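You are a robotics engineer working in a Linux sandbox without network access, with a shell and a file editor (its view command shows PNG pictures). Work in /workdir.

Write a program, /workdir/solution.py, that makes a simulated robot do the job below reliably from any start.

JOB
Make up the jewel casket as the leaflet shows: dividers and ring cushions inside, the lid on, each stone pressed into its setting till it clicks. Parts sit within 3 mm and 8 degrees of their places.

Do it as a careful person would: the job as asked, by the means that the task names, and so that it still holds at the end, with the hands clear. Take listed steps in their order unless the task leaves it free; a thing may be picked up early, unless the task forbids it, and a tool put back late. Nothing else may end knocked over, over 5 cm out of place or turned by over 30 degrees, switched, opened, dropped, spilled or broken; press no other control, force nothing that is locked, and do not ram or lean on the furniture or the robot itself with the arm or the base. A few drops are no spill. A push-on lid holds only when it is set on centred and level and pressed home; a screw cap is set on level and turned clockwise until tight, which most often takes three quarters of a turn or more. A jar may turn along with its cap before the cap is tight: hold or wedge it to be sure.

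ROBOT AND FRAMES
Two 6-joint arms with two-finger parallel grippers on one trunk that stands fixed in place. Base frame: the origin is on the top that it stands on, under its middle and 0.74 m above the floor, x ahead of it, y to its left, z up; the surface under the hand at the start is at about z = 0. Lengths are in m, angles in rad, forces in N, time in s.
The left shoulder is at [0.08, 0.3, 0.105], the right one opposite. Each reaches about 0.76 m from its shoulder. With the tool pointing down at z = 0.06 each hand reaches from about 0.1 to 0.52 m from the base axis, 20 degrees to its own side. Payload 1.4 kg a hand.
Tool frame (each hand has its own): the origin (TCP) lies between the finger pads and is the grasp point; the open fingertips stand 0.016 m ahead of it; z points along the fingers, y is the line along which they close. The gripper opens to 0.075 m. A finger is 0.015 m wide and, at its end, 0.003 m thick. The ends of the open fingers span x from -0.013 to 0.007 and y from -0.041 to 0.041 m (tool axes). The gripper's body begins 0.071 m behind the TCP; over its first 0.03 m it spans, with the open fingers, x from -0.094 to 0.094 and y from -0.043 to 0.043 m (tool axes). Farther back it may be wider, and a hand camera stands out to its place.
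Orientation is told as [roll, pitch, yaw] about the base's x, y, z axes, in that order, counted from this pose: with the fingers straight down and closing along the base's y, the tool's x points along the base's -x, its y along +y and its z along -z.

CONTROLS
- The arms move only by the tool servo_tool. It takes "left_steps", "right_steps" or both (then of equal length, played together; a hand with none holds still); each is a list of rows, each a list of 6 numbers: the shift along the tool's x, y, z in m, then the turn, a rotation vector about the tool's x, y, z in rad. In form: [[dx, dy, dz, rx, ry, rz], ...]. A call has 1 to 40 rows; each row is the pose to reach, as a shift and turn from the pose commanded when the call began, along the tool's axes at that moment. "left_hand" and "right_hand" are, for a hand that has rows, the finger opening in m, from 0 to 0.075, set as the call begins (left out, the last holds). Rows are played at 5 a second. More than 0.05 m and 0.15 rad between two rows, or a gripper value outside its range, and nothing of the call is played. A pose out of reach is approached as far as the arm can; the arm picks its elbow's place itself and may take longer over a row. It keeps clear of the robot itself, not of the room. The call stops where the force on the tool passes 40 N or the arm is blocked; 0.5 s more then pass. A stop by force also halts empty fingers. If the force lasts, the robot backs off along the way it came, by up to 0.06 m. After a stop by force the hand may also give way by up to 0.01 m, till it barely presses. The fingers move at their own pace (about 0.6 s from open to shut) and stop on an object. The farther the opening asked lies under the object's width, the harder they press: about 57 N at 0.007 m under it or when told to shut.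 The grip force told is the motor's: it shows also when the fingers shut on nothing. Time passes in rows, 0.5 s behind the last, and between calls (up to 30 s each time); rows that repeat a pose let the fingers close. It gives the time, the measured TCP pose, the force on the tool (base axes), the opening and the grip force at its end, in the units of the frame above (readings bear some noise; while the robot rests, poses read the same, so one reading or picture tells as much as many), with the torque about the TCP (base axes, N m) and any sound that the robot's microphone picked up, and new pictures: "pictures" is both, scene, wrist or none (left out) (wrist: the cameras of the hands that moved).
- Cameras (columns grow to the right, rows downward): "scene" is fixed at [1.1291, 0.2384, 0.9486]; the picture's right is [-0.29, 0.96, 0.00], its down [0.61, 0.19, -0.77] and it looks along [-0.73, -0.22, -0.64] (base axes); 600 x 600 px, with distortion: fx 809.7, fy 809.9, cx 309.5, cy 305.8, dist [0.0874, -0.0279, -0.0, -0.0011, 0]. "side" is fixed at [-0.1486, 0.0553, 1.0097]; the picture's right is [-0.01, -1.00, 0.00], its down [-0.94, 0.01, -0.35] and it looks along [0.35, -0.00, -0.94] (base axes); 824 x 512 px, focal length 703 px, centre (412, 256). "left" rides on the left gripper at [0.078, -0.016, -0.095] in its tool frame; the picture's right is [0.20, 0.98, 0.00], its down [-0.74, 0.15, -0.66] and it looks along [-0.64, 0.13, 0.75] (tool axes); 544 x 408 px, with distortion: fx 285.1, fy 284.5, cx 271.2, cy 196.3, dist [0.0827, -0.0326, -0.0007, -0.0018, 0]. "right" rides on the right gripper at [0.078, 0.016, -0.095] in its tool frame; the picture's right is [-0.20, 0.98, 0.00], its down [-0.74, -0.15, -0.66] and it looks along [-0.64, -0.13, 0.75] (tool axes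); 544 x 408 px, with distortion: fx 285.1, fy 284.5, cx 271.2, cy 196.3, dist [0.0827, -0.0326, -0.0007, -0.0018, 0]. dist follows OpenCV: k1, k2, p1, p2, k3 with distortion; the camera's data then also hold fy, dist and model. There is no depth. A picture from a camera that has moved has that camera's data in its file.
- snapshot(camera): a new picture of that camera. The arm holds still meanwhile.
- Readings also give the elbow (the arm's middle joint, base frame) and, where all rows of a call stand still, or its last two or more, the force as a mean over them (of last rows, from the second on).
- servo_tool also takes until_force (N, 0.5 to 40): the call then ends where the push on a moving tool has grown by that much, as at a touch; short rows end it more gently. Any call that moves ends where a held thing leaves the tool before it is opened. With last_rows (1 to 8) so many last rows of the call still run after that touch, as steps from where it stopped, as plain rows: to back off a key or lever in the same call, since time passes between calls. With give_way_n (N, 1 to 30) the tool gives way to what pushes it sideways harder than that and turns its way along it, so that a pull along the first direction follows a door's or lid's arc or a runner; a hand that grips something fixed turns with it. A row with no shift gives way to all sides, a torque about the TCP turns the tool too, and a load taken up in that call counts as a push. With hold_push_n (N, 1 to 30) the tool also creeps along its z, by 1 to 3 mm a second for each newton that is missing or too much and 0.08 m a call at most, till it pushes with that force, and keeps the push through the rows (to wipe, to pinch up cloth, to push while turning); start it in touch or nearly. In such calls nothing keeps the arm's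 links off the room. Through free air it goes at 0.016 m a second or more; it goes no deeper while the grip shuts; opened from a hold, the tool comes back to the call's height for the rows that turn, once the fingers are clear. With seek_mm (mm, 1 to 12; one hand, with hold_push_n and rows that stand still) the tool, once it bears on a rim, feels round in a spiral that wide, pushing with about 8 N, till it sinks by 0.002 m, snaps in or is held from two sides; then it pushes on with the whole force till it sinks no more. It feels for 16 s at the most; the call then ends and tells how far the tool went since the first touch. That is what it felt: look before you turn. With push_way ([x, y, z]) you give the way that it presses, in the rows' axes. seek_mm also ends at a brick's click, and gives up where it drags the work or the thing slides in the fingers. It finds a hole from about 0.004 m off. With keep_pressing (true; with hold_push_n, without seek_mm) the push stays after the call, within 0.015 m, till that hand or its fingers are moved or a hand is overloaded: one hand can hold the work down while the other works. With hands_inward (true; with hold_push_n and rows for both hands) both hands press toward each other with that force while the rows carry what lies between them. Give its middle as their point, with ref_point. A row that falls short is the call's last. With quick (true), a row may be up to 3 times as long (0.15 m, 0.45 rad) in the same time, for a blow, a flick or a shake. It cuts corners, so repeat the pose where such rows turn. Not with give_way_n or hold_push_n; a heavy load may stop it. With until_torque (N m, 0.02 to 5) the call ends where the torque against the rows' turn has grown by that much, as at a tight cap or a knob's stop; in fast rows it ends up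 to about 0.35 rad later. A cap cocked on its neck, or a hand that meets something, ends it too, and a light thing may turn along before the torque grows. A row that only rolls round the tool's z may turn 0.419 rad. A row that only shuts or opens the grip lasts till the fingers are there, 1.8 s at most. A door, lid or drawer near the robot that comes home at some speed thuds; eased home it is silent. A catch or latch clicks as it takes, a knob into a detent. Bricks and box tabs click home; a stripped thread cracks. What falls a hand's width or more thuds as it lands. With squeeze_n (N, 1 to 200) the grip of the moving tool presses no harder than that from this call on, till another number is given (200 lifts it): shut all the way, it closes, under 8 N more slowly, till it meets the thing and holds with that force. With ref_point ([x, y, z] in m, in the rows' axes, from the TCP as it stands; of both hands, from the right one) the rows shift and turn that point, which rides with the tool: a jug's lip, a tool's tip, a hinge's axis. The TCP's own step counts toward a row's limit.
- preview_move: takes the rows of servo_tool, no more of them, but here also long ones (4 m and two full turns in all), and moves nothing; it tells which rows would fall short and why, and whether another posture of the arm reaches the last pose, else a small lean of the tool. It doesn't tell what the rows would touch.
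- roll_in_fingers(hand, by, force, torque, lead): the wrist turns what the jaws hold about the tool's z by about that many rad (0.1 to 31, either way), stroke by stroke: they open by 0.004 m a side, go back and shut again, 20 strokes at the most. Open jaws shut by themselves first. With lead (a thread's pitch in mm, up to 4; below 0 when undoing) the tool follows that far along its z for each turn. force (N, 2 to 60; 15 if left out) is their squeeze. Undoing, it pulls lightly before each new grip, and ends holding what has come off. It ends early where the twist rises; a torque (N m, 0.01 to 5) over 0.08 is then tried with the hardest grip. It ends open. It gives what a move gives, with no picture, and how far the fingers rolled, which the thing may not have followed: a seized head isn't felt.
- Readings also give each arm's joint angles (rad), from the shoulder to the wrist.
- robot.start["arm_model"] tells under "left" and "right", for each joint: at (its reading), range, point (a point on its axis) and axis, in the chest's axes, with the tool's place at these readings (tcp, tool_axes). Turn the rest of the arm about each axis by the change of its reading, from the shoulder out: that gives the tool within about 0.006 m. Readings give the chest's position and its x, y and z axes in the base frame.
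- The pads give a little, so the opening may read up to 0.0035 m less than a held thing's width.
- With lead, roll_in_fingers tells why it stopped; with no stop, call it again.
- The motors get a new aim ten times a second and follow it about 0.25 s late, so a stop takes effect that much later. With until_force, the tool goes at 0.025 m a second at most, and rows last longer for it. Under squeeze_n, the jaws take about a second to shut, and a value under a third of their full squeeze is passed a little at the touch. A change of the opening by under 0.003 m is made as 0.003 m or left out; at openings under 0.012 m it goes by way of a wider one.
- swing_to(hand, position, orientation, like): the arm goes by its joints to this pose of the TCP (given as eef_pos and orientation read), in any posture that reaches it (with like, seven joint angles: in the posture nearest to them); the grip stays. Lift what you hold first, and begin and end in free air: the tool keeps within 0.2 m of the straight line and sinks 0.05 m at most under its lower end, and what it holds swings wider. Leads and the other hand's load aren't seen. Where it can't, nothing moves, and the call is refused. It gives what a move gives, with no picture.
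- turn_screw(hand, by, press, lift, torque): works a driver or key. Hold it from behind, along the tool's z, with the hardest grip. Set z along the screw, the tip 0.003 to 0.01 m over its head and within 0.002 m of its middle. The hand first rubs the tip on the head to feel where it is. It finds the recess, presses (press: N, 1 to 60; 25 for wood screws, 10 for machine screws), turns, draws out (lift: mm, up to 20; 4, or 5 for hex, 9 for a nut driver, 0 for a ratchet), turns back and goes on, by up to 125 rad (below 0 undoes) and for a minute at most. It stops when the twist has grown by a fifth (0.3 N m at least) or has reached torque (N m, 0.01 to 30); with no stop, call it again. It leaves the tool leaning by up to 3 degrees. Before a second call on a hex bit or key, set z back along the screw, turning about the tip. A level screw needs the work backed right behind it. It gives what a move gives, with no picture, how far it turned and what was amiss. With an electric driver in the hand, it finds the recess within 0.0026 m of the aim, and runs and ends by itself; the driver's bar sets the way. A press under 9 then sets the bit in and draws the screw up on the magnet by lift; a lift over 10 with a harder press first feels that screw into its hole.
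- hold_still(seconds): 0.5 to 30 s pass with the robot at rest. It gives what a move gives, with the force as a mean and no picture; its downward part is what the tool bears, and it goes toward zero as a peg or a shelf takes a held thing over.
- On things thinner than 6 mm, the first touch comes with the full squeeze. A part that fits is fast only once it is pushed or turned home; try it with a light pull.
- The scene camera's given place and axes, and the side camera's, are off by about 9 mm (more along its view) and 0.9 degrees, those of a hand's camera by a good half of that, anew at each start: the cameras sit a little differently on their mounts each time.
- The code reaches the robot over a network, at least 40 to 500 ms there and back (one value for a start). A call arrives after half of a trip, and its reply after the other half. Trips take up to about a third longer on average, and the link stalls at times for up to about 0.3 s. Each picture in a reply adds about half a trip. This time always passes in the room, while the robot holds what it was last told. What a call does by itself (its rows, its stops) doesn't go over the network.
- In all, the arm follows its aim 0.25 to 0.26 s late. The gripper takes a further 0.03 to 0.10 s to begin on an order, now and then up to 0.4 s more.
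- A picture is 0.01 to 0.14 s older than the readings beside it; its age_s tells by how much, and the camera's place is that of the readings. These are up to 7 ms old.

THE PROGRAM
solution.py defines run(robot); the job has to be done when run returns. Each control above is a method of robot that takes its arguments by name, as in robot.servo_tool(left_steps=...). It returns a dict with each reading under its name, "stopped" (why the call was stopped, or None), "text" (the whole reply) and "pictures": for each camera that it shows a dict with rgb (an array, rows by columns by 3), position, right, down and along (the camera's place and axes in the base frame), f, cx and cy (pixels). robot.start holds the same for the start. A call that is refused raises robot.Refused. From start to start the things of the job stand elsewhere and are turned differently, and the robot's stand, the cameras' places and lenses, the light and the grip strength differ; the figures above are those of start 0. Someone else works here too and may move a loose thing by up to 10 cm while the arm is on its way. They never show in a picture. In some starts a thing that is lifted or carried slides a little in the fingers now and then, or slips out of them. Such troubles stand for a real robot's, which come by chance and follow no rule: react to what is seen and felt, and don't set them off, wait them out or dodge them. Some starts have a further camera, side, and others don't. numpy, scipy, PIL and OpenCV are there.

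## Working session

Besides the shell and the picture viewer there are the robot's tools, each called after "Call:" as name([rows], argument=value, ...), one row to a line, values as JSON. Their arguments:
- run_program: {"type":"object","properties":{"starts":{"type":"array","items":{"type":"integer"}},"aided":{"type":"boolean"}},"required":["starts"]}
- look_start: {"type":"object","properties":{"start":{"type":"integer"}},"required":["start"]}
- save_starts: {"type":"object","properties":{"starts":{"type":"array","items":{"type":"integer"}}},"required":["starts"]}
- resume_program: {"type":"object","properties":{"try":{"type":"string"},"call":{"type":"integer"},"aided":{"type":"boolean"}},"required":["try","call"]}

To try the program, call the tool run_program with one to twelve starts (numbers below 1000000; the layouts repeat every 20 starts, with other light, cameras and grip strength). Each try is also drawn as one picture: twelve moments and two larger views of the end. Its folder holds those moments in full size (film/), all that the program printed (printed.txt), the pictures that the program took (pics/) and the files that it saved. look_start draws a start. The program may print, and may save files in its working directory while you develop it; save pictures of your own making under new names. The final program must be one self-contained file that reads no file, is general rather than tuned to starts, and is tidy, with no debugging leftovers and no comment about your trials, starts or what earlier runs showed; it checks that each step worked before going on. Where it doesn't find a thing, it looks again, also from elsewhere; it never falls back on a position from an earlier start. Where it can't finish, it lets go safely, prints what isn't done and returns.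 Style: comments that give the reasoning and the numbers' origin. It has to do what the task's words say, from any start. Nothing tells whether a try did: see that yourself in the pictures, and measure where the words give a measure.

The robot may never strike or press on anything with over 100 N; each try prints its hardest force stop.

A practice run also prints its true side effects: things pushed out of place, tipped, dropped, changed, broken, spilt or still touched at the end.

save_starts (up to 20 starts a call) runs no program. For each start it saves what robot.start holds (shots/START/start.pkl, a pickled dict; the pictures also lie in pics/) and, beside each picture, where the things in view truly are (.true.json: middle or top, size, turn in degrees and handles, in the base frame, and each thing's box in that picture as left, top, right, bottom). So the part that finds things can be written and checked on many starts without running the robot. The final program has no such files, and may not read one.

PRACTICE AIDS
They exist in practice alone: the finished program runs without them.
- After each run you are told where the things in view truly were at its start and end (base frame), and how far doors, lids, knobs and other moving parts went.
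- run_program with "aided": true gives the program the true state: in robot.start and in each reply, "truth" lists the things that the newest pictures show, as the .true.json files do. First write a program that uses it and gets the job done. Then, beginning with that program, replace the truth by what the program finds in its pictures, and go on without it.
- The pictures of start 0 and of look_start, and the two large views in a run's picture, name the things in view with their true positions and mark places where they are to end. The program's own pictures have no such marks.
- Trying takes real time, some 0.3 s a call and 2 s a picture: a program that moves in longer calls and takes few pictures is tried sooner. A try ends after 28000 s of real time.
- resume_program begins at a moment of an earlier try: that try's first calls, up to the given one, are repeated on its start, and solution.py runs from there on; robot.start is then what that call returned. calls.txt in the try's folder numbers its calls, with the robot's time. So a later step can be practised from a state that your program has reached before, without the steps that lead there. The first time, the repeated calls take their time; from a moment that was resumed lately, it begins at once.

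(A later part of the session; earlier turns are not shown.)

Call:
run_program(starts=[200,202,204,205,207,208,209,211,212,213])

```text
start 200: the program ran to its end; ended at 1270 s after 976 calls; force stops 0; side effects: none; picture: runs/035_start200/film.png
truly, at the start (base frame, m): long divider middle [0.18, 0.202, 0.023], turned -90.0 degrees; short divider middle [0.275, 0.137, 0.023], turned 0.0 degrees; short divider middle [0.275, 0.192, 0.023], turned 0.0 degrees; ring cushion middle [0.319, 0.34, 0.01], turned 5.0 degrees; ring cushion middle [0.373, 0.263, 0.022], turned 162.0 degrees; casket lid middle [0.317, -0.148, 0.027], turned 165.0 degrees; round turquoise stone middle [0.171, -0.193, 0.019], turned -165.0 degrees; round turquoise stone middle [0.12, 0.004, 0.007], turned -2.0 degrees; round turquoise stone middle [0.334, 0.015, 0.019], turned -134.0 degrees; round turquoise stone middle [0.39, -0.327, 0.007], turned 124.0 degrees; oval carnelian stone middle [0.116, -0.094, 0.007], turned 39.0 degrees; oval carnelian stone middle [0.164, -0.317, 0.007], turned 158.0 degrees; square lapis stone middle [0.252, -0.278, 0.019], turned -131.0 degrees; square lapis stone middle [0.357, -0.276, 0.019], turned -128.0 degrees; round amethyst stone middle [0.431, -0.275, 0.008], turned -115.0 degrees; casket leaflet middle [0.511, 0.033, 0.133], turned -90.0 degrees
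truly, at the end (base frame, m): long divider middle [0.265, 0.002, 0.027], turned -90.0 degrees; short divider middle [0.265, 0.024, 0.027], turned 0.0 degrees; short divider middle [0.265, -0.02, 0.027], turned 0.0 degrees; ring cushion middle [0.284, 0.002, 0.026], turned 90.0 degrees; ring cushion middle [0.245, 0.001, 0.026], turned 90.0 degrees; casket lid middle [0.266, 0.002, 0.055], turned 90.0 degrees; round turquoise stone middle [0.295, -0.048, 0.056], turned 7.0 degrees; round turquoise stone middle [0.237, 0.052, 0.056], turned -168.0 degrees; round turquoise stone middle [0.295, 0.052, 0.056], turned 71.0 degrees; round turquoise stone middle [0.237, -0.048, 0.056], turned -175.0 degrees; oval carnelian stone middle [0.236, 0.002, 0.056], turned 88.0 degrees; oval carnelian stone middle [0.296, 0.002, 0.056], turned -92.0 degrees; square lapis stone middle [0.266, -0.034, 0.056], turned 0.0 degrees; square lapis stone middle [0.266, 0.038, 0.056], turned -180.0 degrees; round amethyst stone middle [0.266, 0.002, 0.074], turned -45.0 degrees; casket body middle [0.265, 0.002, 0.029], turned -90.0 degrees
long divider: fitted
short divider: fitted
short divider: fitted
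cushion: fitted
cushion: it is no longer where it was
cushion: fitted
lid: fitted
turquoise: fitted
turquoise: fitted
turquoise: fitted
turquoise: fitted
carnelian: fitted
carnelian: fitted
lapis: fitted
lapis: fitted
amethyst: fitted

start 202: the program ran to its end; ended at 1269 s after 960 calls; force stops 0; side effects: none; picture: runs/035_start202/film.png
truly, at the start (base frame, m): long divider middle [0.23, 0.202, 0.023], turned -90.0 degrees; short divider middle [0.325, 0.137, 0.023], turned 0.0 degrees; short divider middle [0.325, 0.192, 0.023], turned 0.0 degrees; ring cushion middle [0.45, 0.314, 0.018], turned 87.0 degrees; ring cushion middle [0.266, 0.325, 0.018], turned 162.0 degrees; casket lid middle [0.377, -0.173, 0.027], turned -90.0 degrees; round turquoise stone middle [0.193, -0.241, 0.019], turned -16.0 degrees; round turquoise stone middle [0.146, -0.176, 0.007], turned -80.0 degrees; round turquoise stone middle [0.342, 0.094, 0.019], turned 124.0 degrees; round turquoise stone middle [0.388, -0.069, 0.019], turned -176.0 degrees; oval carnelian stone middle [0.22, -0.049, 0.019], turned 149.0 degrees; oval carnelian stone middle [0.25, -0.335, 0.007], turned 60.0 degrees; square lapis stone middle [0.308, -0.147, 0.019], turned 89.0 degrees; square lapis stone middle [0.405, -0.283, 0.019], turned -161.0 degrees; round amethyst stone middle [0.49, -0.281, 0.007], turned 177.0 degrees; casket body middle [0.315, 0.002, 0.029], turned -90.0 degrees
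truly, at the end (base frame, m): long divider middle [0.315, 0.002, 0.027], turned -90.0 degrees; short divider middle [0.315, 0.024, 0.027], turned 0.0 degrees; short divider middle [0.315, -0.02, 0.027], turned 0.0 degrees; ring cushion middle [0.335, 0.003, 0.026], turned 90.0 degrees; ring cushion middle [0.295, 0.003, 0.026], turned 89.0 degrees; casket lid middle [0.315, 0.002, 0.055], turned -90.0 degrees; round turquoise stone middle [0.286, 0.052, 0.056], turned 162.0 degrees; round turquoise stone middle [0.344, -0.048, 0.056], turned 12.0 degrees; round turquoise stone middle [0.344, 0.052, 0.056], turned -22.0 degrees; round turquoise stone middle [0.286, -0.048, 0.056], turned -148.0 degrees; oval carnelian stone middle [0.285, 0.002, 0.056], turned -93.0 degrees; oval carnelian stone middle [0.345, 0.002, 0.056], turned 90.0 degrees; square lapis stone middle [0.315, -0.034, 0.056], turned 180.0 degrees; square lapis stone middle [0.315, 0.038, 0.056], turned -90.0 degrees; round amethyst stone middle [0.315, 0.002, 0.074], turned -67.0 degrees; casket body middle [0.315, 0.002, 0.029], turned -90.0 degrees
long divider: fitted
short divider: fitted
short divider: fitted
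cushion: fitted
cushion: fitted
lid: fitted
turquoise: fitted
turquoise: fitted
turquoise: fitted
turquoise: fitted
carnelian: fitted
carnelian: fitted
lapis: fitted
lapis: fitted
amethyst: fitted

start 204: the program ran to its end; ended at 1322 s after 1069 calls; force stops 0; side effects: none; picture: runs/035_start204/film.png
truly, at the start (base frame, m): long divider middle [0.23, 0.202, 0.023], turned -90.0 degrees; short divider middle [0.325, 0.137, 0.023], turned 0.0 degrees; short divider middle [0.325, 0.192, 0.023], turned 0.0 degrees; ring cushion middle [0.395, 0.253, 0.022], turned 27.0 degrees; ring cushion middle [0.176, 0.27, 0.018], turned -106.0 degrees; casket lid middle [0.377, -0.173, 0.027], turned -90.0 degrees; round turquoise stone middle [0.146, -0.203, 0.007], turned -80.0 degrees; round turquoise stone middle [0.234, -0.025, 0.019], turned 53.0 degrees; round turquoise stone middle [0.266, -0.132, 0.019], turned -113.0 degrees; round turquoise stone middle [0.259, -0.324, 0.007], turned 69.0 degrees; oval carnelian stone middle [0.2, 0.053, 0.019], turned 51.0 degrees; oval carnelian stone middle [0.396, -0.327, 0.007], turned -69.0 degrees; square lapis stone middle [0.301, -0.324, 0.007], turned 124.0 degrees; square lapis stone middle [0.348, -0.337, 0.007], turned 5.0 degrees; round amethyst stone middle [0.445, -0.315, 0.007], turned -147.0 degrees; casket body middle [0.315, 0.002, 0.029], turned -90.0 degrees
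truly, at the end (base frame, m): long divider middle [0.315, 0.002, 0.027], turned -90.0 degrees; short divider middle [0.314, -0.02, 0.027], turned 0.0 degrees; ring cushion middle [0.294, 0.002, 0.026], turned 90.0 degrees; ring cushion middle [0.335, 0.002, 0.026], turned -90.0 degrees; casket lid middle [0.314, 0.002, 0.055], turned -90.0 degrees; round turquoise stone middle [0.285, -0.048, 0.056], turned 10.0 degrees; round turquoise stone middle [0.343, -0.048, 0.056], turned 112.0 degrees; round turquoise stone middle [0.344, 0.052, 0.056], turned -82.0 degrees; round turquoise stone middle [0.286, 0.052, 0.056], turned -102.0 degrees; oval carnelian stone middle [0.284, 0.002, 0.056], turned 91.0 degrees; oval carnelian stone middle [0.344, 0.002, 0.056], turned -92.0 degrees; square lapis stone middle [0.314, -0.034, 0.056], turned -90.0 degrees; square lapis stone middle [0.315, 0.038, 0.056], turned -90.0 degrees; round amethyst stone middle [0.314, 0.002, 0.074], turned -60.0 degrees; casket body middle [0.315, 0.002, 0.029], turned -90.0 degrees; casket board middle [0.315, 0.002, 0.011], turned -90.0 degrees
long divider: fitted
short divider: fitted
short divider: fitted
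cushion: fitted
cushion: fitted
lid: fitted
turquoise: it is no longer where it was
turquoise: fitted
turquoise: fitted
turquoise: fitted
turquoise: fitted
carnelian: fitted
carnelian: fitted
lapis: fitted
lapis: fitted
amethyst: fitted

start 205: the program ran to its end; ended at 1252 s after 942 calls; force stops 0; side effects: none; picture: runs/035_start205/film.png
truly, at the start (base frame, m): long divider middle [0.18, 0.102, 0.023], turned -90.0 degrees; short divider middle [0.275, 0.037, 0.023], turned 0.0 degrees; short divider middle [0.275, 0.092, 0.023], turned 0.0 degrees; ring cushion middle [0.384, 0.226, 0.018], turned -50.0 degrees; ring cushion middle [0.222, 0.201, 0.022], turned -115.0 degrees; casket lid middle [0.384, -0.433, 0.023], turned 16.0 degrees; round turquoise stone middle [0.144, 0.02, 0.019], turned -163.0 degrees; round turquoise stone middle [0.126, -0.355, 0.007], turned 74.0 degrees; round turquoise stone middle [0.258, -0.323, 0.019], turned 68.0 degrees; round turquoise stone middle [0.187, -0.422, 0.007], turned -169.0 degrees; oval carnelian stone middle [0.126, -0.133, 0.007], turned 105.0 degrees; oval carnelian stone middle [0.245, -0.39, 0.019], turned -122.0 degrees; square lapis stone middle [0.338, -0.073, 0.019], turned -174.0 degrees; square lapis stone middle [0.213, -0.378, 0.019], turned -83.0 degrees; round amethyst stone middle [0.156, -0.424, 0.007], turned -47.0 degrees; casket leaflet middle [0.523, -0.064, 0.133], turned -90.0 degrees
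truly, at the end (base frame, m): long divider middle [0.265, -0.098, 0.027], turned -90.0 degrees; short divider middle [0.265, -0.12, 0.027], turned 0.0 degrees; short divider middle [0.265, -0.076, 0.027], turned 0.0 degrees; ring cushion middle [0.285, -0.097, 0.026], turned -90.0 degrees; ring cushion middle [0.245, -0.098, 0.026], turned -90.0 degrees; casket lid middle [0.264, -0.098, 0.055], turned 90.0 degrees; round turquoise stone middle [0.293, -0.148, 0.056], turned -134.0 degrees; round turquoise stone middle [0.293, -0.048, 0.056], turned 151.0 degrees; round turquoise stone middle [0.235, -0.148, 0.056], turned -90.0 degrees; round turquoise stone middle [0.235, -0.048, 0.056], turned -78.0 degrees; oval carnelian stone middle [0.294, -0.098, 0.056], turned -89.0 degrees; oval carnelian stone middle [0.234, -0.098, 0.056], turned 90.0 degrees; square lapis stone middle [0.264, -0.134, 0.056], turned -90.0 degrees; square lapis stone middle [0.264, -0.062, 0.056], turned 0.0 degrees; round amethyst stone middle [0.264, -0.098, 0.074], turned -21.0 degrees; nail brush middle [0.412, 0.6, 0.177], turned -90.0 degrees
long divider: fitted
short divider: fitted
short divider: fitted
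cushion: fitted
cushion: fitted
lid: fitted
turquoise: fitted
turquoise: fitted
turquoise: fitted
turquoise: fitted
carnelian: the fingers came down on something
carnelian: fitted
carnelian: fitted
lapis: fitted
lapis: fitted
amethyst: fitted

start 207: the program ran to its end; ended at 1124 s after 985 calls; force stops 0; side effects: none; picture: runs/035_start207/film.png
truly, at the start (base frame, m): long divider middle [0.23, 0.002, 0.023], turned -90.0 degrees; short divider middle [0.325, -0.063, 0.023], turned 0.0 degrees; short divider middle [0.325, -0.008, 0.023], turned 0.0 degrees; ring cushion middle [0.176, 0.091, 0.018], turned 71.0 degrees; ring cushion middle [0.415, 0.139, 0.014], turned 151.0 degrees; casket lid middle [0.331, -0.373, 0.027], turned -135.0 degrees; round turquoise stone middle [0.197, -0.424, 0.019], turned -22.0 degrees; round turquoise stone middle [0.218, -0.202, 0.019], turned -174.0 degrees; round turquoise stone middle [0.373, -0.48, 0.019], turned -130.0 degrees; round turquoise stone middle [0.365, -0.544, 0.007], turned -2.0 degrees; oval carnelian stone middle [0.165, -0.197, 0.007], turned -100.0 degrees; oval carnelian stone middle [0.437, -0.533, 0.007], turned 90.0 degrees; square lapis stone middle [0.369, -0.032, 0.019], turned 96.0 degrees; square lapis stone middle [0.265, -0.526, 0.007], turned 50.0 degrees; round amethyst stone middle [0.336, -0.48, 0.019], turned -113.0 degrees; casket body middle [0.315, -0.198, 0.029], turned -90.0 degrees
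truly, at the end (base frame, m): long divider middle [0.315, -0.199, 0.027], turned 90.0 degrees; short divider middle [0.314, -0.221, 0.027], turned 0.0 degrees; short divider middle [0.315, -0.176, 0.027], turned 0.0 degrees; ring cushion middle [0.336, -0.2, 0.026], turned 89.0 degrees; ring cushion middle [0.295, -0.198, 0.026], turned -90.0 degrees; casket lid middle [0.315, -0.199, 0.055], turned -90.0 degrees; round turquoise stone middle [0.286, -0.249, 0.056], turned 9.0 degrees; round turquoise stone middle [0.344, -0.249, 0.056], turned -2.0 degrees; round turquoise stone middle [0.344, -0.149, 0.056], turned -104.0 degrees; round turquoise stone middle [0.286, -0.149, 0.056], turned 66.0 degrees; oval carnelian stone middle [0.345, -0.199, 0.056], turned 89.0 degrees; oval carnelian stone middle [0.285, -0.199, 0.056], turned 91.0 degrees; square lapis stone middle [0.315, -0.235, 0.056], turned -90.0 degrees; square lapis stone middle [0.315, -0.163, 0.056], turned 180.0 degrees; round amethyst stone middle [0.315, -0.199, 0.074], turned -25.0 degrees; casket body middle [0.315, -0.198, 0.029], turned -90.0 degrees
long divider: fitted
short divider: fitted
short divider: fitted
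cushion: it is no longer where it was
cushion: fitted
cushion: fitted
lid: fitted
turquoise: fitted
turquoise: fitted
turquoise: fitted
turquoise: fitted
carnelian: fitted
carnelian: fitted
lapis: fitted
lapis: fitted
amethyst: fitted

start 208: the program ran to its end; ended at 1206 s after 931 calls; force stops 0; side effects: none; picture: runs/035_start208/film.png
truly, at the start (base frame, m): long divider middle [0.23, 0.202, 0.023], turned -90.0 degrees; short divider middle [0.325, 0.137, 0.023], turned 0.0 degrees; short divider middle [0.325, 0.192, 0.023], turned 0.0 degrees; ring cushion middle [0.283, 0.297, 0.022], turned 31.0 degrees; ring cushion middle [0.353, 0.3, 0.022], turned 93.0 degrees; casket lid middle [0.377, -0.173, 0.027], turned -90.0 degrees; round turquoise stone middle [0.213, -0.19, 0.019], turned 117.0 degrees; round turquoise stone middle [0.16, -0.093, 0.007], turned 94.0 degrees; round turquoise stone middle [0.301, -0.231, 0.019], turned -77.0 degrees; round turquoise stone middle [0.26, -0.317, 0.007], turned -73.0 degrees; oval carnelian stone middle [0.153, 0.018, 0.007], turned 72.0 degrees; oval carnelian stone middle [0.314, -0.28, 0.019], turned -54.0 degrees; square lapis stone middle [0.291, -0.093, 0.019], turned 88.0 degrees; square lapis stone middle [0.421, -0.27, 0.019], turned -89.0 degrees; round amethyst stone middle [0.407, -0.303, 0.019], turned 167.0 degrees; casket body middle [0.315, 0.002, 0.029], turned -90.0 degrees
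truly, at the end (base frame, m): long divider middle [0.314, 0.002, 0.027], turned -90.0 degrees; short divider middle [0.314, 0.024, 0.027], turned 0.0 degrees; short divider middle [0.315, -0.02, 0.027], turned 0.0 degrees; ring cushion middle [0.294, 0.002, 0.026], turned 90.0 degrees; ring cushion middle [0.335, 0.002, 0.026], turned 90.0 degrees; casket lid middle [0.314, 0.002, 0.055], turned -90.0 degrees; round turquoise stone middle [0.285, -0.048, 0.056], turned 149.0 degrees; round turquoise stone middle [0.343, 0.052, 0.056], turned -91.0 degrees; round turquoise stone middle [0.343, -0.048, 0.056], turned -33.0 degrees; round turquoise stone middle [0.285, 0.052, 0.056], turned 131.0 degrees; oval carnelian stone middle [0.284, 0.002, 0.056], turned 91.0 degrees; oval carnelian stone middle [0.344, 0.002, 0.056], turned -88.0 degrees; square lapis stone middle [0.314, 0.038, 0.056], turned 180.0 degrees; square lapis stone middle [0.314, -0.034, 0.056], turned 0.0 degrees; round amethyst stone middle [0.314, 0.002, 0.074], turned 26.0 degrees; nail brush middle [0.462, 0.7, 0.177], turned -90.0 degrees
long divider: fitted
short divider: fitted
short divider: fitted
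cushion: fitted
cushion: fitted
lid: fitted
turquoise: fitted
turquoise: fitted
turquoise: fitted
turquoise: fitted
carnelian: fitted
carnelian: fitted
lapis: fitted
lapis: it slipped out of the fingers
lapis: the right arm was stopped in row 1 (right hand): the held thing left the tool; the commanded pose is now the measured one
lapis: fitted
amethyst: fitted

start 209: the program ran to its end; ended at 1166 s after 879 calls; force stops 0; side effects: none; picture: runs/035_start209/film.png
truly, at the start (base frame, m): long divider middle [0.18, 0.152, 0.023], turned -90.0 degrees; short divider middle [0.275, 0.087, 0.023], turned 0.0 degrees; short divider middle [0.275, 0.142, 0.023], turned 0.0 degrees; ring cushion middle [0.246, 0.242, 0.022], turned 136.0 degrees; ring cushion middle [0.354, 0.189, 0.022], turned -47.0 degrees; casket lid middle [0.309, -0.203, 0.027], turned 96.0 degrees; round turquoise stone middle [0.124, -0.056, 0.007], turned -70.0 degrees; round turquoise stone middle [0.183, -0.225, 0.019], turned 2.0 degrees; round turquoise stone middle [0.23, -0.269, 0.019], turned -74.0 degrees; round turquoise stone middle [0.217, -0.377, 0.007], turned -56.0 degrees; oval carnelian stone middle [0.17, -0.044, 0.019], turned -10.0 degrees; oval carnelian stone middle [0.172, -0.384, 0.007], turned -48.0 degrees; square lapis stone middle [0.277, 0.059, 0.019], turned 140.0 degrees; square lapis stone middle [0.274, -0.325, 0.019], turned 142.0 degrees; round amethyst stone middle [0.38, -0.41, 0.007], turned 72.0 degrees; casket leaflet middle [0.527, -0.048, 0.133], turned -87.0 degrees
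truly, at the end (base frame, m): long divider middle [0.265, -0.048, 0.027], turned -90.0 degrees; short divider middle [0.264, -0.071, 0.027], turned 0.0 degrees; ring cushion middle [0.285, -0.047, 0.026], turned 90.0 degrees; ring cushion middle [0.244, -0.047, 0.026], turned 90.0 degrees; casket lid middle [0.265, -0.049, 0.055], turned 90.0 degrees; round turquoise stone middle [0.294, -0.099, 0.056], turned 37.0 degrees; round turquoise stone middle [0.236, -0.099, 0.056], turned 172.0 degrees; round turquoise stone middle [0.236, 0.001, 0.056], turned -46.0 degrees; round turquoise stone middle [0.294, 0.001, 0.056], turned 80.0 degrees; oval carnelian stone middle [0.295, -0.049, 0.056], turned 88.0 degrees; oval carnelian stone middle [0.235, -0.049, 0.056], turned 89.0 degrees; square lapis stone middle [0.265, -0.013, 0.056], turned 0.0 degrees; square lapis stone middle [0.265, -0.085, 0.056], turned 180.0 degrees; round amethyst stone middle [0.265, -0.049, 0.074], turned 134.0 degrees; nail brush middle [0.412, 0.65, 0.177], turned -90.0 degrees; casket body middle [0.265, -0.048, 0.029], turned -90.0 degrees
long divider: fitted
short divider: fitted
short divider: fitted
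cushion: fitted
cushion: fitted
lid: fitted
turquoise: fitted
turquoise: fitted
turquoise: fitted
turquoise: it is no longer where it was
turquoise: fitted
carnelian: fitted
carnelian: fitted
lapis: fitted
lapis: fitted
amethyst: fitted

start 211: the program ran to its end; ended at 1115 s after 936 calls; force stops 0; side effects: none; picture: runs/035_start211/film.png
truly, at the start (base frame, m): long divider middle [0.23, 0.002, 0.023], turned -90.0 degrees; short divider middle [0.325, -0.063, 0.023], turned 0.0 degrees; short divider middle [0.325, -0.008, 0.023], turned 0.0 degrees; ring cushion middle [0.2, 0.111, 0.022], turned -91.0 degrees; ring cushion middle [0.402, 0.104, 0.022], turned -32.0 degrees; casket lid middle [0.38, -0.36, 0.027], turned 85.0 degrees; round turquoise stone middle [0.236, -0.373, 0.019], turned -41.0 degrees; round turquoise stone middle [0.181, -0.209, 0.007], turned -13.0 degrees; round turquoise stone middle [0.398, -0.524, 0.007], turned 120.0 degrees; round turquoise stone middle [0.231, -0.505, 0.019], turned -17.0 degrees; oval carnelian stone middle [0.177, -0.133, 0.007], turned -90.0 degrees; oval carnelian stone middle [0.301, -0.433, 0.019], turned -14.0 degrees; square lapis stone middle [0.262, -0.432, 0.019], turned 162.0 degrees; square lapis stone middle [0.301, -0.32, 0.019], turned -89.0 degrees; round amethyst stone middle [0.42, -0.47, 0.019], turned 53.0 degrees
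truly, at the end (base frame, m): long divider middle [0.314, -0.198, 0.027], turned 90.0 degrees; short divider middle [0.314, -0.22, 0.027], turned 0.0 degrees; short divider middle [0.314, -0.176, 0.027], turned 0.0 degrees; ring cushion middle [0.294, -0.197, 0.026], turned -89.0 degrees; ring cushion middle [0.334, -0.199, 0.026], turned -90.0 degrees; casket lid middle [0.315, -0.199, 0.055], turned 90.0 degrees; round turquoise stone middle [0.286, -0.249, 0.056], turned 65.0 degrees; round turquoise stone middle [0.344, -0.249, 0.056], turned 18.0 degrees; round turquoise stone middle [0.286, -0.149, 0.056], turned 179.0 degrees; round turquoise stone middle [0.344, -0.149, 0.056], turned 39.0 degrees; oval carnelian stone middle [0.345, -0.199, 0.056], turned 89.0 degrees; oval carnelian stone middle [0.285, -0.199, 0.056], turned -91.0 degrees; square lapis stone middle [0.315, -0.163, 0.056], turned -90.0 degrees; square lapis stone middle [0.315, -0.235, 0.056], turned 0.0 degrees; round amethyst stone middle [0.315, -0.199, 0.074], turned 89.0 degrees; casket body middle [0.314, -0.198, 0.029], turned -90.0 degrees
long divider: fitted
short divider: fitted
short divider: fitted
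cushion: fitted
cushion: fitted
lid: fitted
turquoise: fitted
turquoise: it is no longer where it was
turquoise: fitted
turquoise: fitted
turquoise: fitted
carnelian: fitted
carnelian: fitted
lapis: fitted
lapis: fitted
amethyst: fitted

start 212: the program ran to its end; ended at 1773 s after 1062 calls; force stops 0; side effects: none; picture: runs/035_start212/film.png
truly, at the start (base frame, m): long divider middle [0.23, 0.202, 0.023], turned -90.0 degrees; short divider middle [0.325, 0.137, 0.023], turned 0.0 degrees; short divider middle [0.325, 0.192, 0.023], turned 0.0 degrees; ring cushion middle [0.411, 0.336, 0.016], turned 56.0 degrees; ring cushion middle [0.302, 0.284, 0.022], turned -46.0 degrees; casket lid middle [0.377, -0.173, 0.027], turned -90.0 degrees; round turquoise stone middle [0.144, -0.224, 0.007], turned -4.0 degrees; round turquoise stone middle [0.158, -0.141, 0.007], turned -16.0 degrees; round turquoise stone middle [0.379, -0.285, 0.019], turned -91.0 degrees; round turquoise stone middle [0.309, -0.096, 0.019], turned 104.0 degrees; oval carnelian stone middle [0.16, -0.003, 0.007], turned -66.0 degrees; oval carnelian stone middle [0.39, -0.318, 0.012], turned 93.0 degrees; square lapis stone middle [0.217, -0.336, 0.007], turned -176.0 degrees; square lapis stone middle [0.308, -0.189, 0.019], turned 41.0 degrees; round amethyst stone middle [0.285, -0.334, 0.007], turned 90.0 degrees; casket body middle [0.315, 0.002, 0.029], turned -90.0 degrees
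truly, at the end (base frame, m): long divider middle [0.314, 0.002, 0.027], turned -90.0 degrees; short divider middle [0.314, 0.024, 0.027], turned 0.0 degrees; short divider middle [0.314, -0.02, 0.027], turned 0.0 degrees; ring cushion middle [0.335, 0.003, 0.026], turned 90.0 degrees; ring cushion middle [0.294, 0.003, 0.026], turned -90.0 degrees; casket lid middle [0.314, 0.001, 0.055], turned -90.0 degrees; round turquoise stone middle [0.343, -0.049, 0.056], turned 171.0 degrees; round turquoise stone middle [0.285, 0.051, 0.056], turned 157.0 degrees; round turquoise stone middle [0.285, -0.049, 0.056], turned 99.0 degrees; round turquoise stone middle [0.343, 0.051, 0.056], turned 134.0 degrees; oval carnelian stone middle [0.284, 0.001, 0.056], turned -89.0 degrees; oval carnelian stone middle [0.344, 0.001, 0.056], turned -92.0 degrees; square lapis stone middle [0.314, 0.037, 0.056], turned -90.0 degrees; square lapis stone middle [0.314, -0.035, 0.056], turned 90.0 degrees; round amethyst stone middle [0.315, 0.008, 0.077], turned 127.0 degrees; casket body middle [0.314, 0.002, 0.029], turned -90.0 degrees
long divider: fitted
short divider: fitted
short divider: fitted
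cushion: fitted
cushion: fitted
lid: fitted
turquoise: fitted
turquoise: fitted
turquoise: it is no longer where it was
turquoise: fitted
turquoise: fitted
carnelian: fitted
carnelian: fitted
lapis: fitted
lapis: fitted
amethyst: it has not clicked into its setting
amethyst: it is no longer where it was
amethyst: it is no longer where it was
amethyst: it is no longer where it was
amethyst: it is no longer where it was
amethyst: it is no longer where it was
amethyst: it is no longer where it was
amethyst: it is no longer where it was
amethyst: it is no longer where it was
amethyst: it is no longer where it was
amethyst: it is no longer where it was
amethyst: it is no longer where it was
Stopped, because the amethyst could not be fitted. Not fitted: 1 x amethyst.

start 213: the program ran to its end; ended at 1074 s after 860 calls; force stops 0; side effects: none; picture: runs/035_start213/film.png
truly, at the start (base frame, m): long divider middle [0.23, 0.252, 0.023], turned -90.0 degrees; short divider middle [0.325, 0.187, 0.023], turned 0.0 degrees; short divider middle [0.325, 0.242, 0.023], turned 0.0 degrees; ring cushion middle [0.274, 0.321, 0.022], turned 21.0 degrees; ring cushion middle [0.434, 0.353, 0.022], turned 13.0 degrees; casket lid middle [0.386, -0.123, 0.027], turned -114.0 degrees; round turquoise stone middle [0.234, -0.008, 0.019], turned -166.0 degrees; round turquoise stone middle [0.163, 0.073, 0.007], turned 8.0 degrees; round turquoise stone middle [0.393, -0.247, 0.019], turned 21.0 degrees; round turquoise stone middle [0.296, -0.254, 0.019], turned -147.0 degrees; oval carnelian stone middle [0.229, 0.104, 0.019], turned -178.0 degrees; oval carnelian stone middle [0.269, -0.071, 0.019], turned -13.0 degrees; square lapis stone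 middle [0.429, -0.279, 0.007], turned -178.0 degrees; square lapis stone middle [0.269, -0.169, 0.019], turned -163.0 degrees; round amethyst stone middle [0.201, -0.275, 0.007], turned 130.0 degrees; casket body middle [0.315, 0.052, 0.029], turned -90.0 degrees
truly, at the end (base frame, m): long divider middle [0.315, 0.052, 0.027], turned 90.0 degrees; short divider middle [0.314, 0.03, 0.027], turned 0.0 degrees; short divider middle [0.315, 0.074, 0.027], turned 0.0 degrees; ring cushion middle [0.294, 0.053, 0.026], turned 90.0 degrees; ring cushion middle [0.335, 0.053, 0.026], turned 90.0 degrees; casket lid middle [0.314, 0.053, 0.055], turned -90.0 degrees; round turquoise stone middle [0.285, 0.003, 0.056], turned -39.0 degrees; round turquoise stone middle [0.343, 0.103, 0.056], turned 66.0 degrees; round turquoise stone middle [0.343, 0.003, 0.056], turned -46.0 degrees; round turquoise stone middle [0.285, 0.103, 0.056], turned 87.0 degrees; oval carnelian stone middle [0.284, 0.053, 0.056], turned 92.0 degrees; oval carnelian stone middle [0.344, 0.053, 0.056], turned -88.0 degrees; square lapis stone middle [0.314, 0.089, 0.056], turned -1.0 degrees; square lapis stone middle [0.314, 0.017, 0.056], turned 180.0 degrees; round amethyst stone middle [0.314, 0.053, 0.074], turned 14.0 degrees; casket body middle [0.315, 0.052, 0.029], turned -90.0 degrees
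long divider: fitted
short divider: fitted
short divider: fitted
cushion: fitted
cushion: fitted
lid: fitted
turquoise: fitted
turquoise: fitted
turquoise: fitted
turquoise: fitted
carnelian: fitted
carnelian: fitted
lapis: fitted
lapis: fitted
amethyst: fitted
```

```bash
cd /workdir; ls runs/035_start212; cat runs/035_start212/printed.txt; ls runs/035_start212/pics | wc -l; wc -l src/*
```

```text
calls.txt
film
film.png
pics
printed.txt
solution.py
long divider: fitted
short divider: fitted
short divider: fitted
cushion: fitted
cushion: fitted
lid: fitted
turquoise: fitted
turquoise: fitted
turquoise: it is no longer where it was
turquoise: fitted
turquoise: fitted
carnelian: fitted
carnelian: fitted
lapis: fitted
lapis: fitted
amethyst: it has not clicked into its setting
amethyst: it is no longer where it was
amethyst: it is no longer where it was
amethyst: it is no longer where it was
amethyst: it is no longer where it was
amethyst: it is no longer where it was
amethyst: it is no longer where it was
amethyst: it is no longer where it was
amethyst: it is no longer where it was
amethyst: it is no longer where it was
amethyst: it is no longer where it was
amethyst: it is no longer where it was
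Stopped, because the amethyst could not be fitted. Not fitted: 1 x amethyst.
258
   273 src/10_shapes.py
   297 src/20_vision.py
   150 src/25_blobs.py
   193 src/30_model.py
   372 src/40_arm.py
   369 src/50_parts.py
   314 src/60_bench.py
   214 src/70_planner.py
   359 src/80_job.py
  2541 total
```

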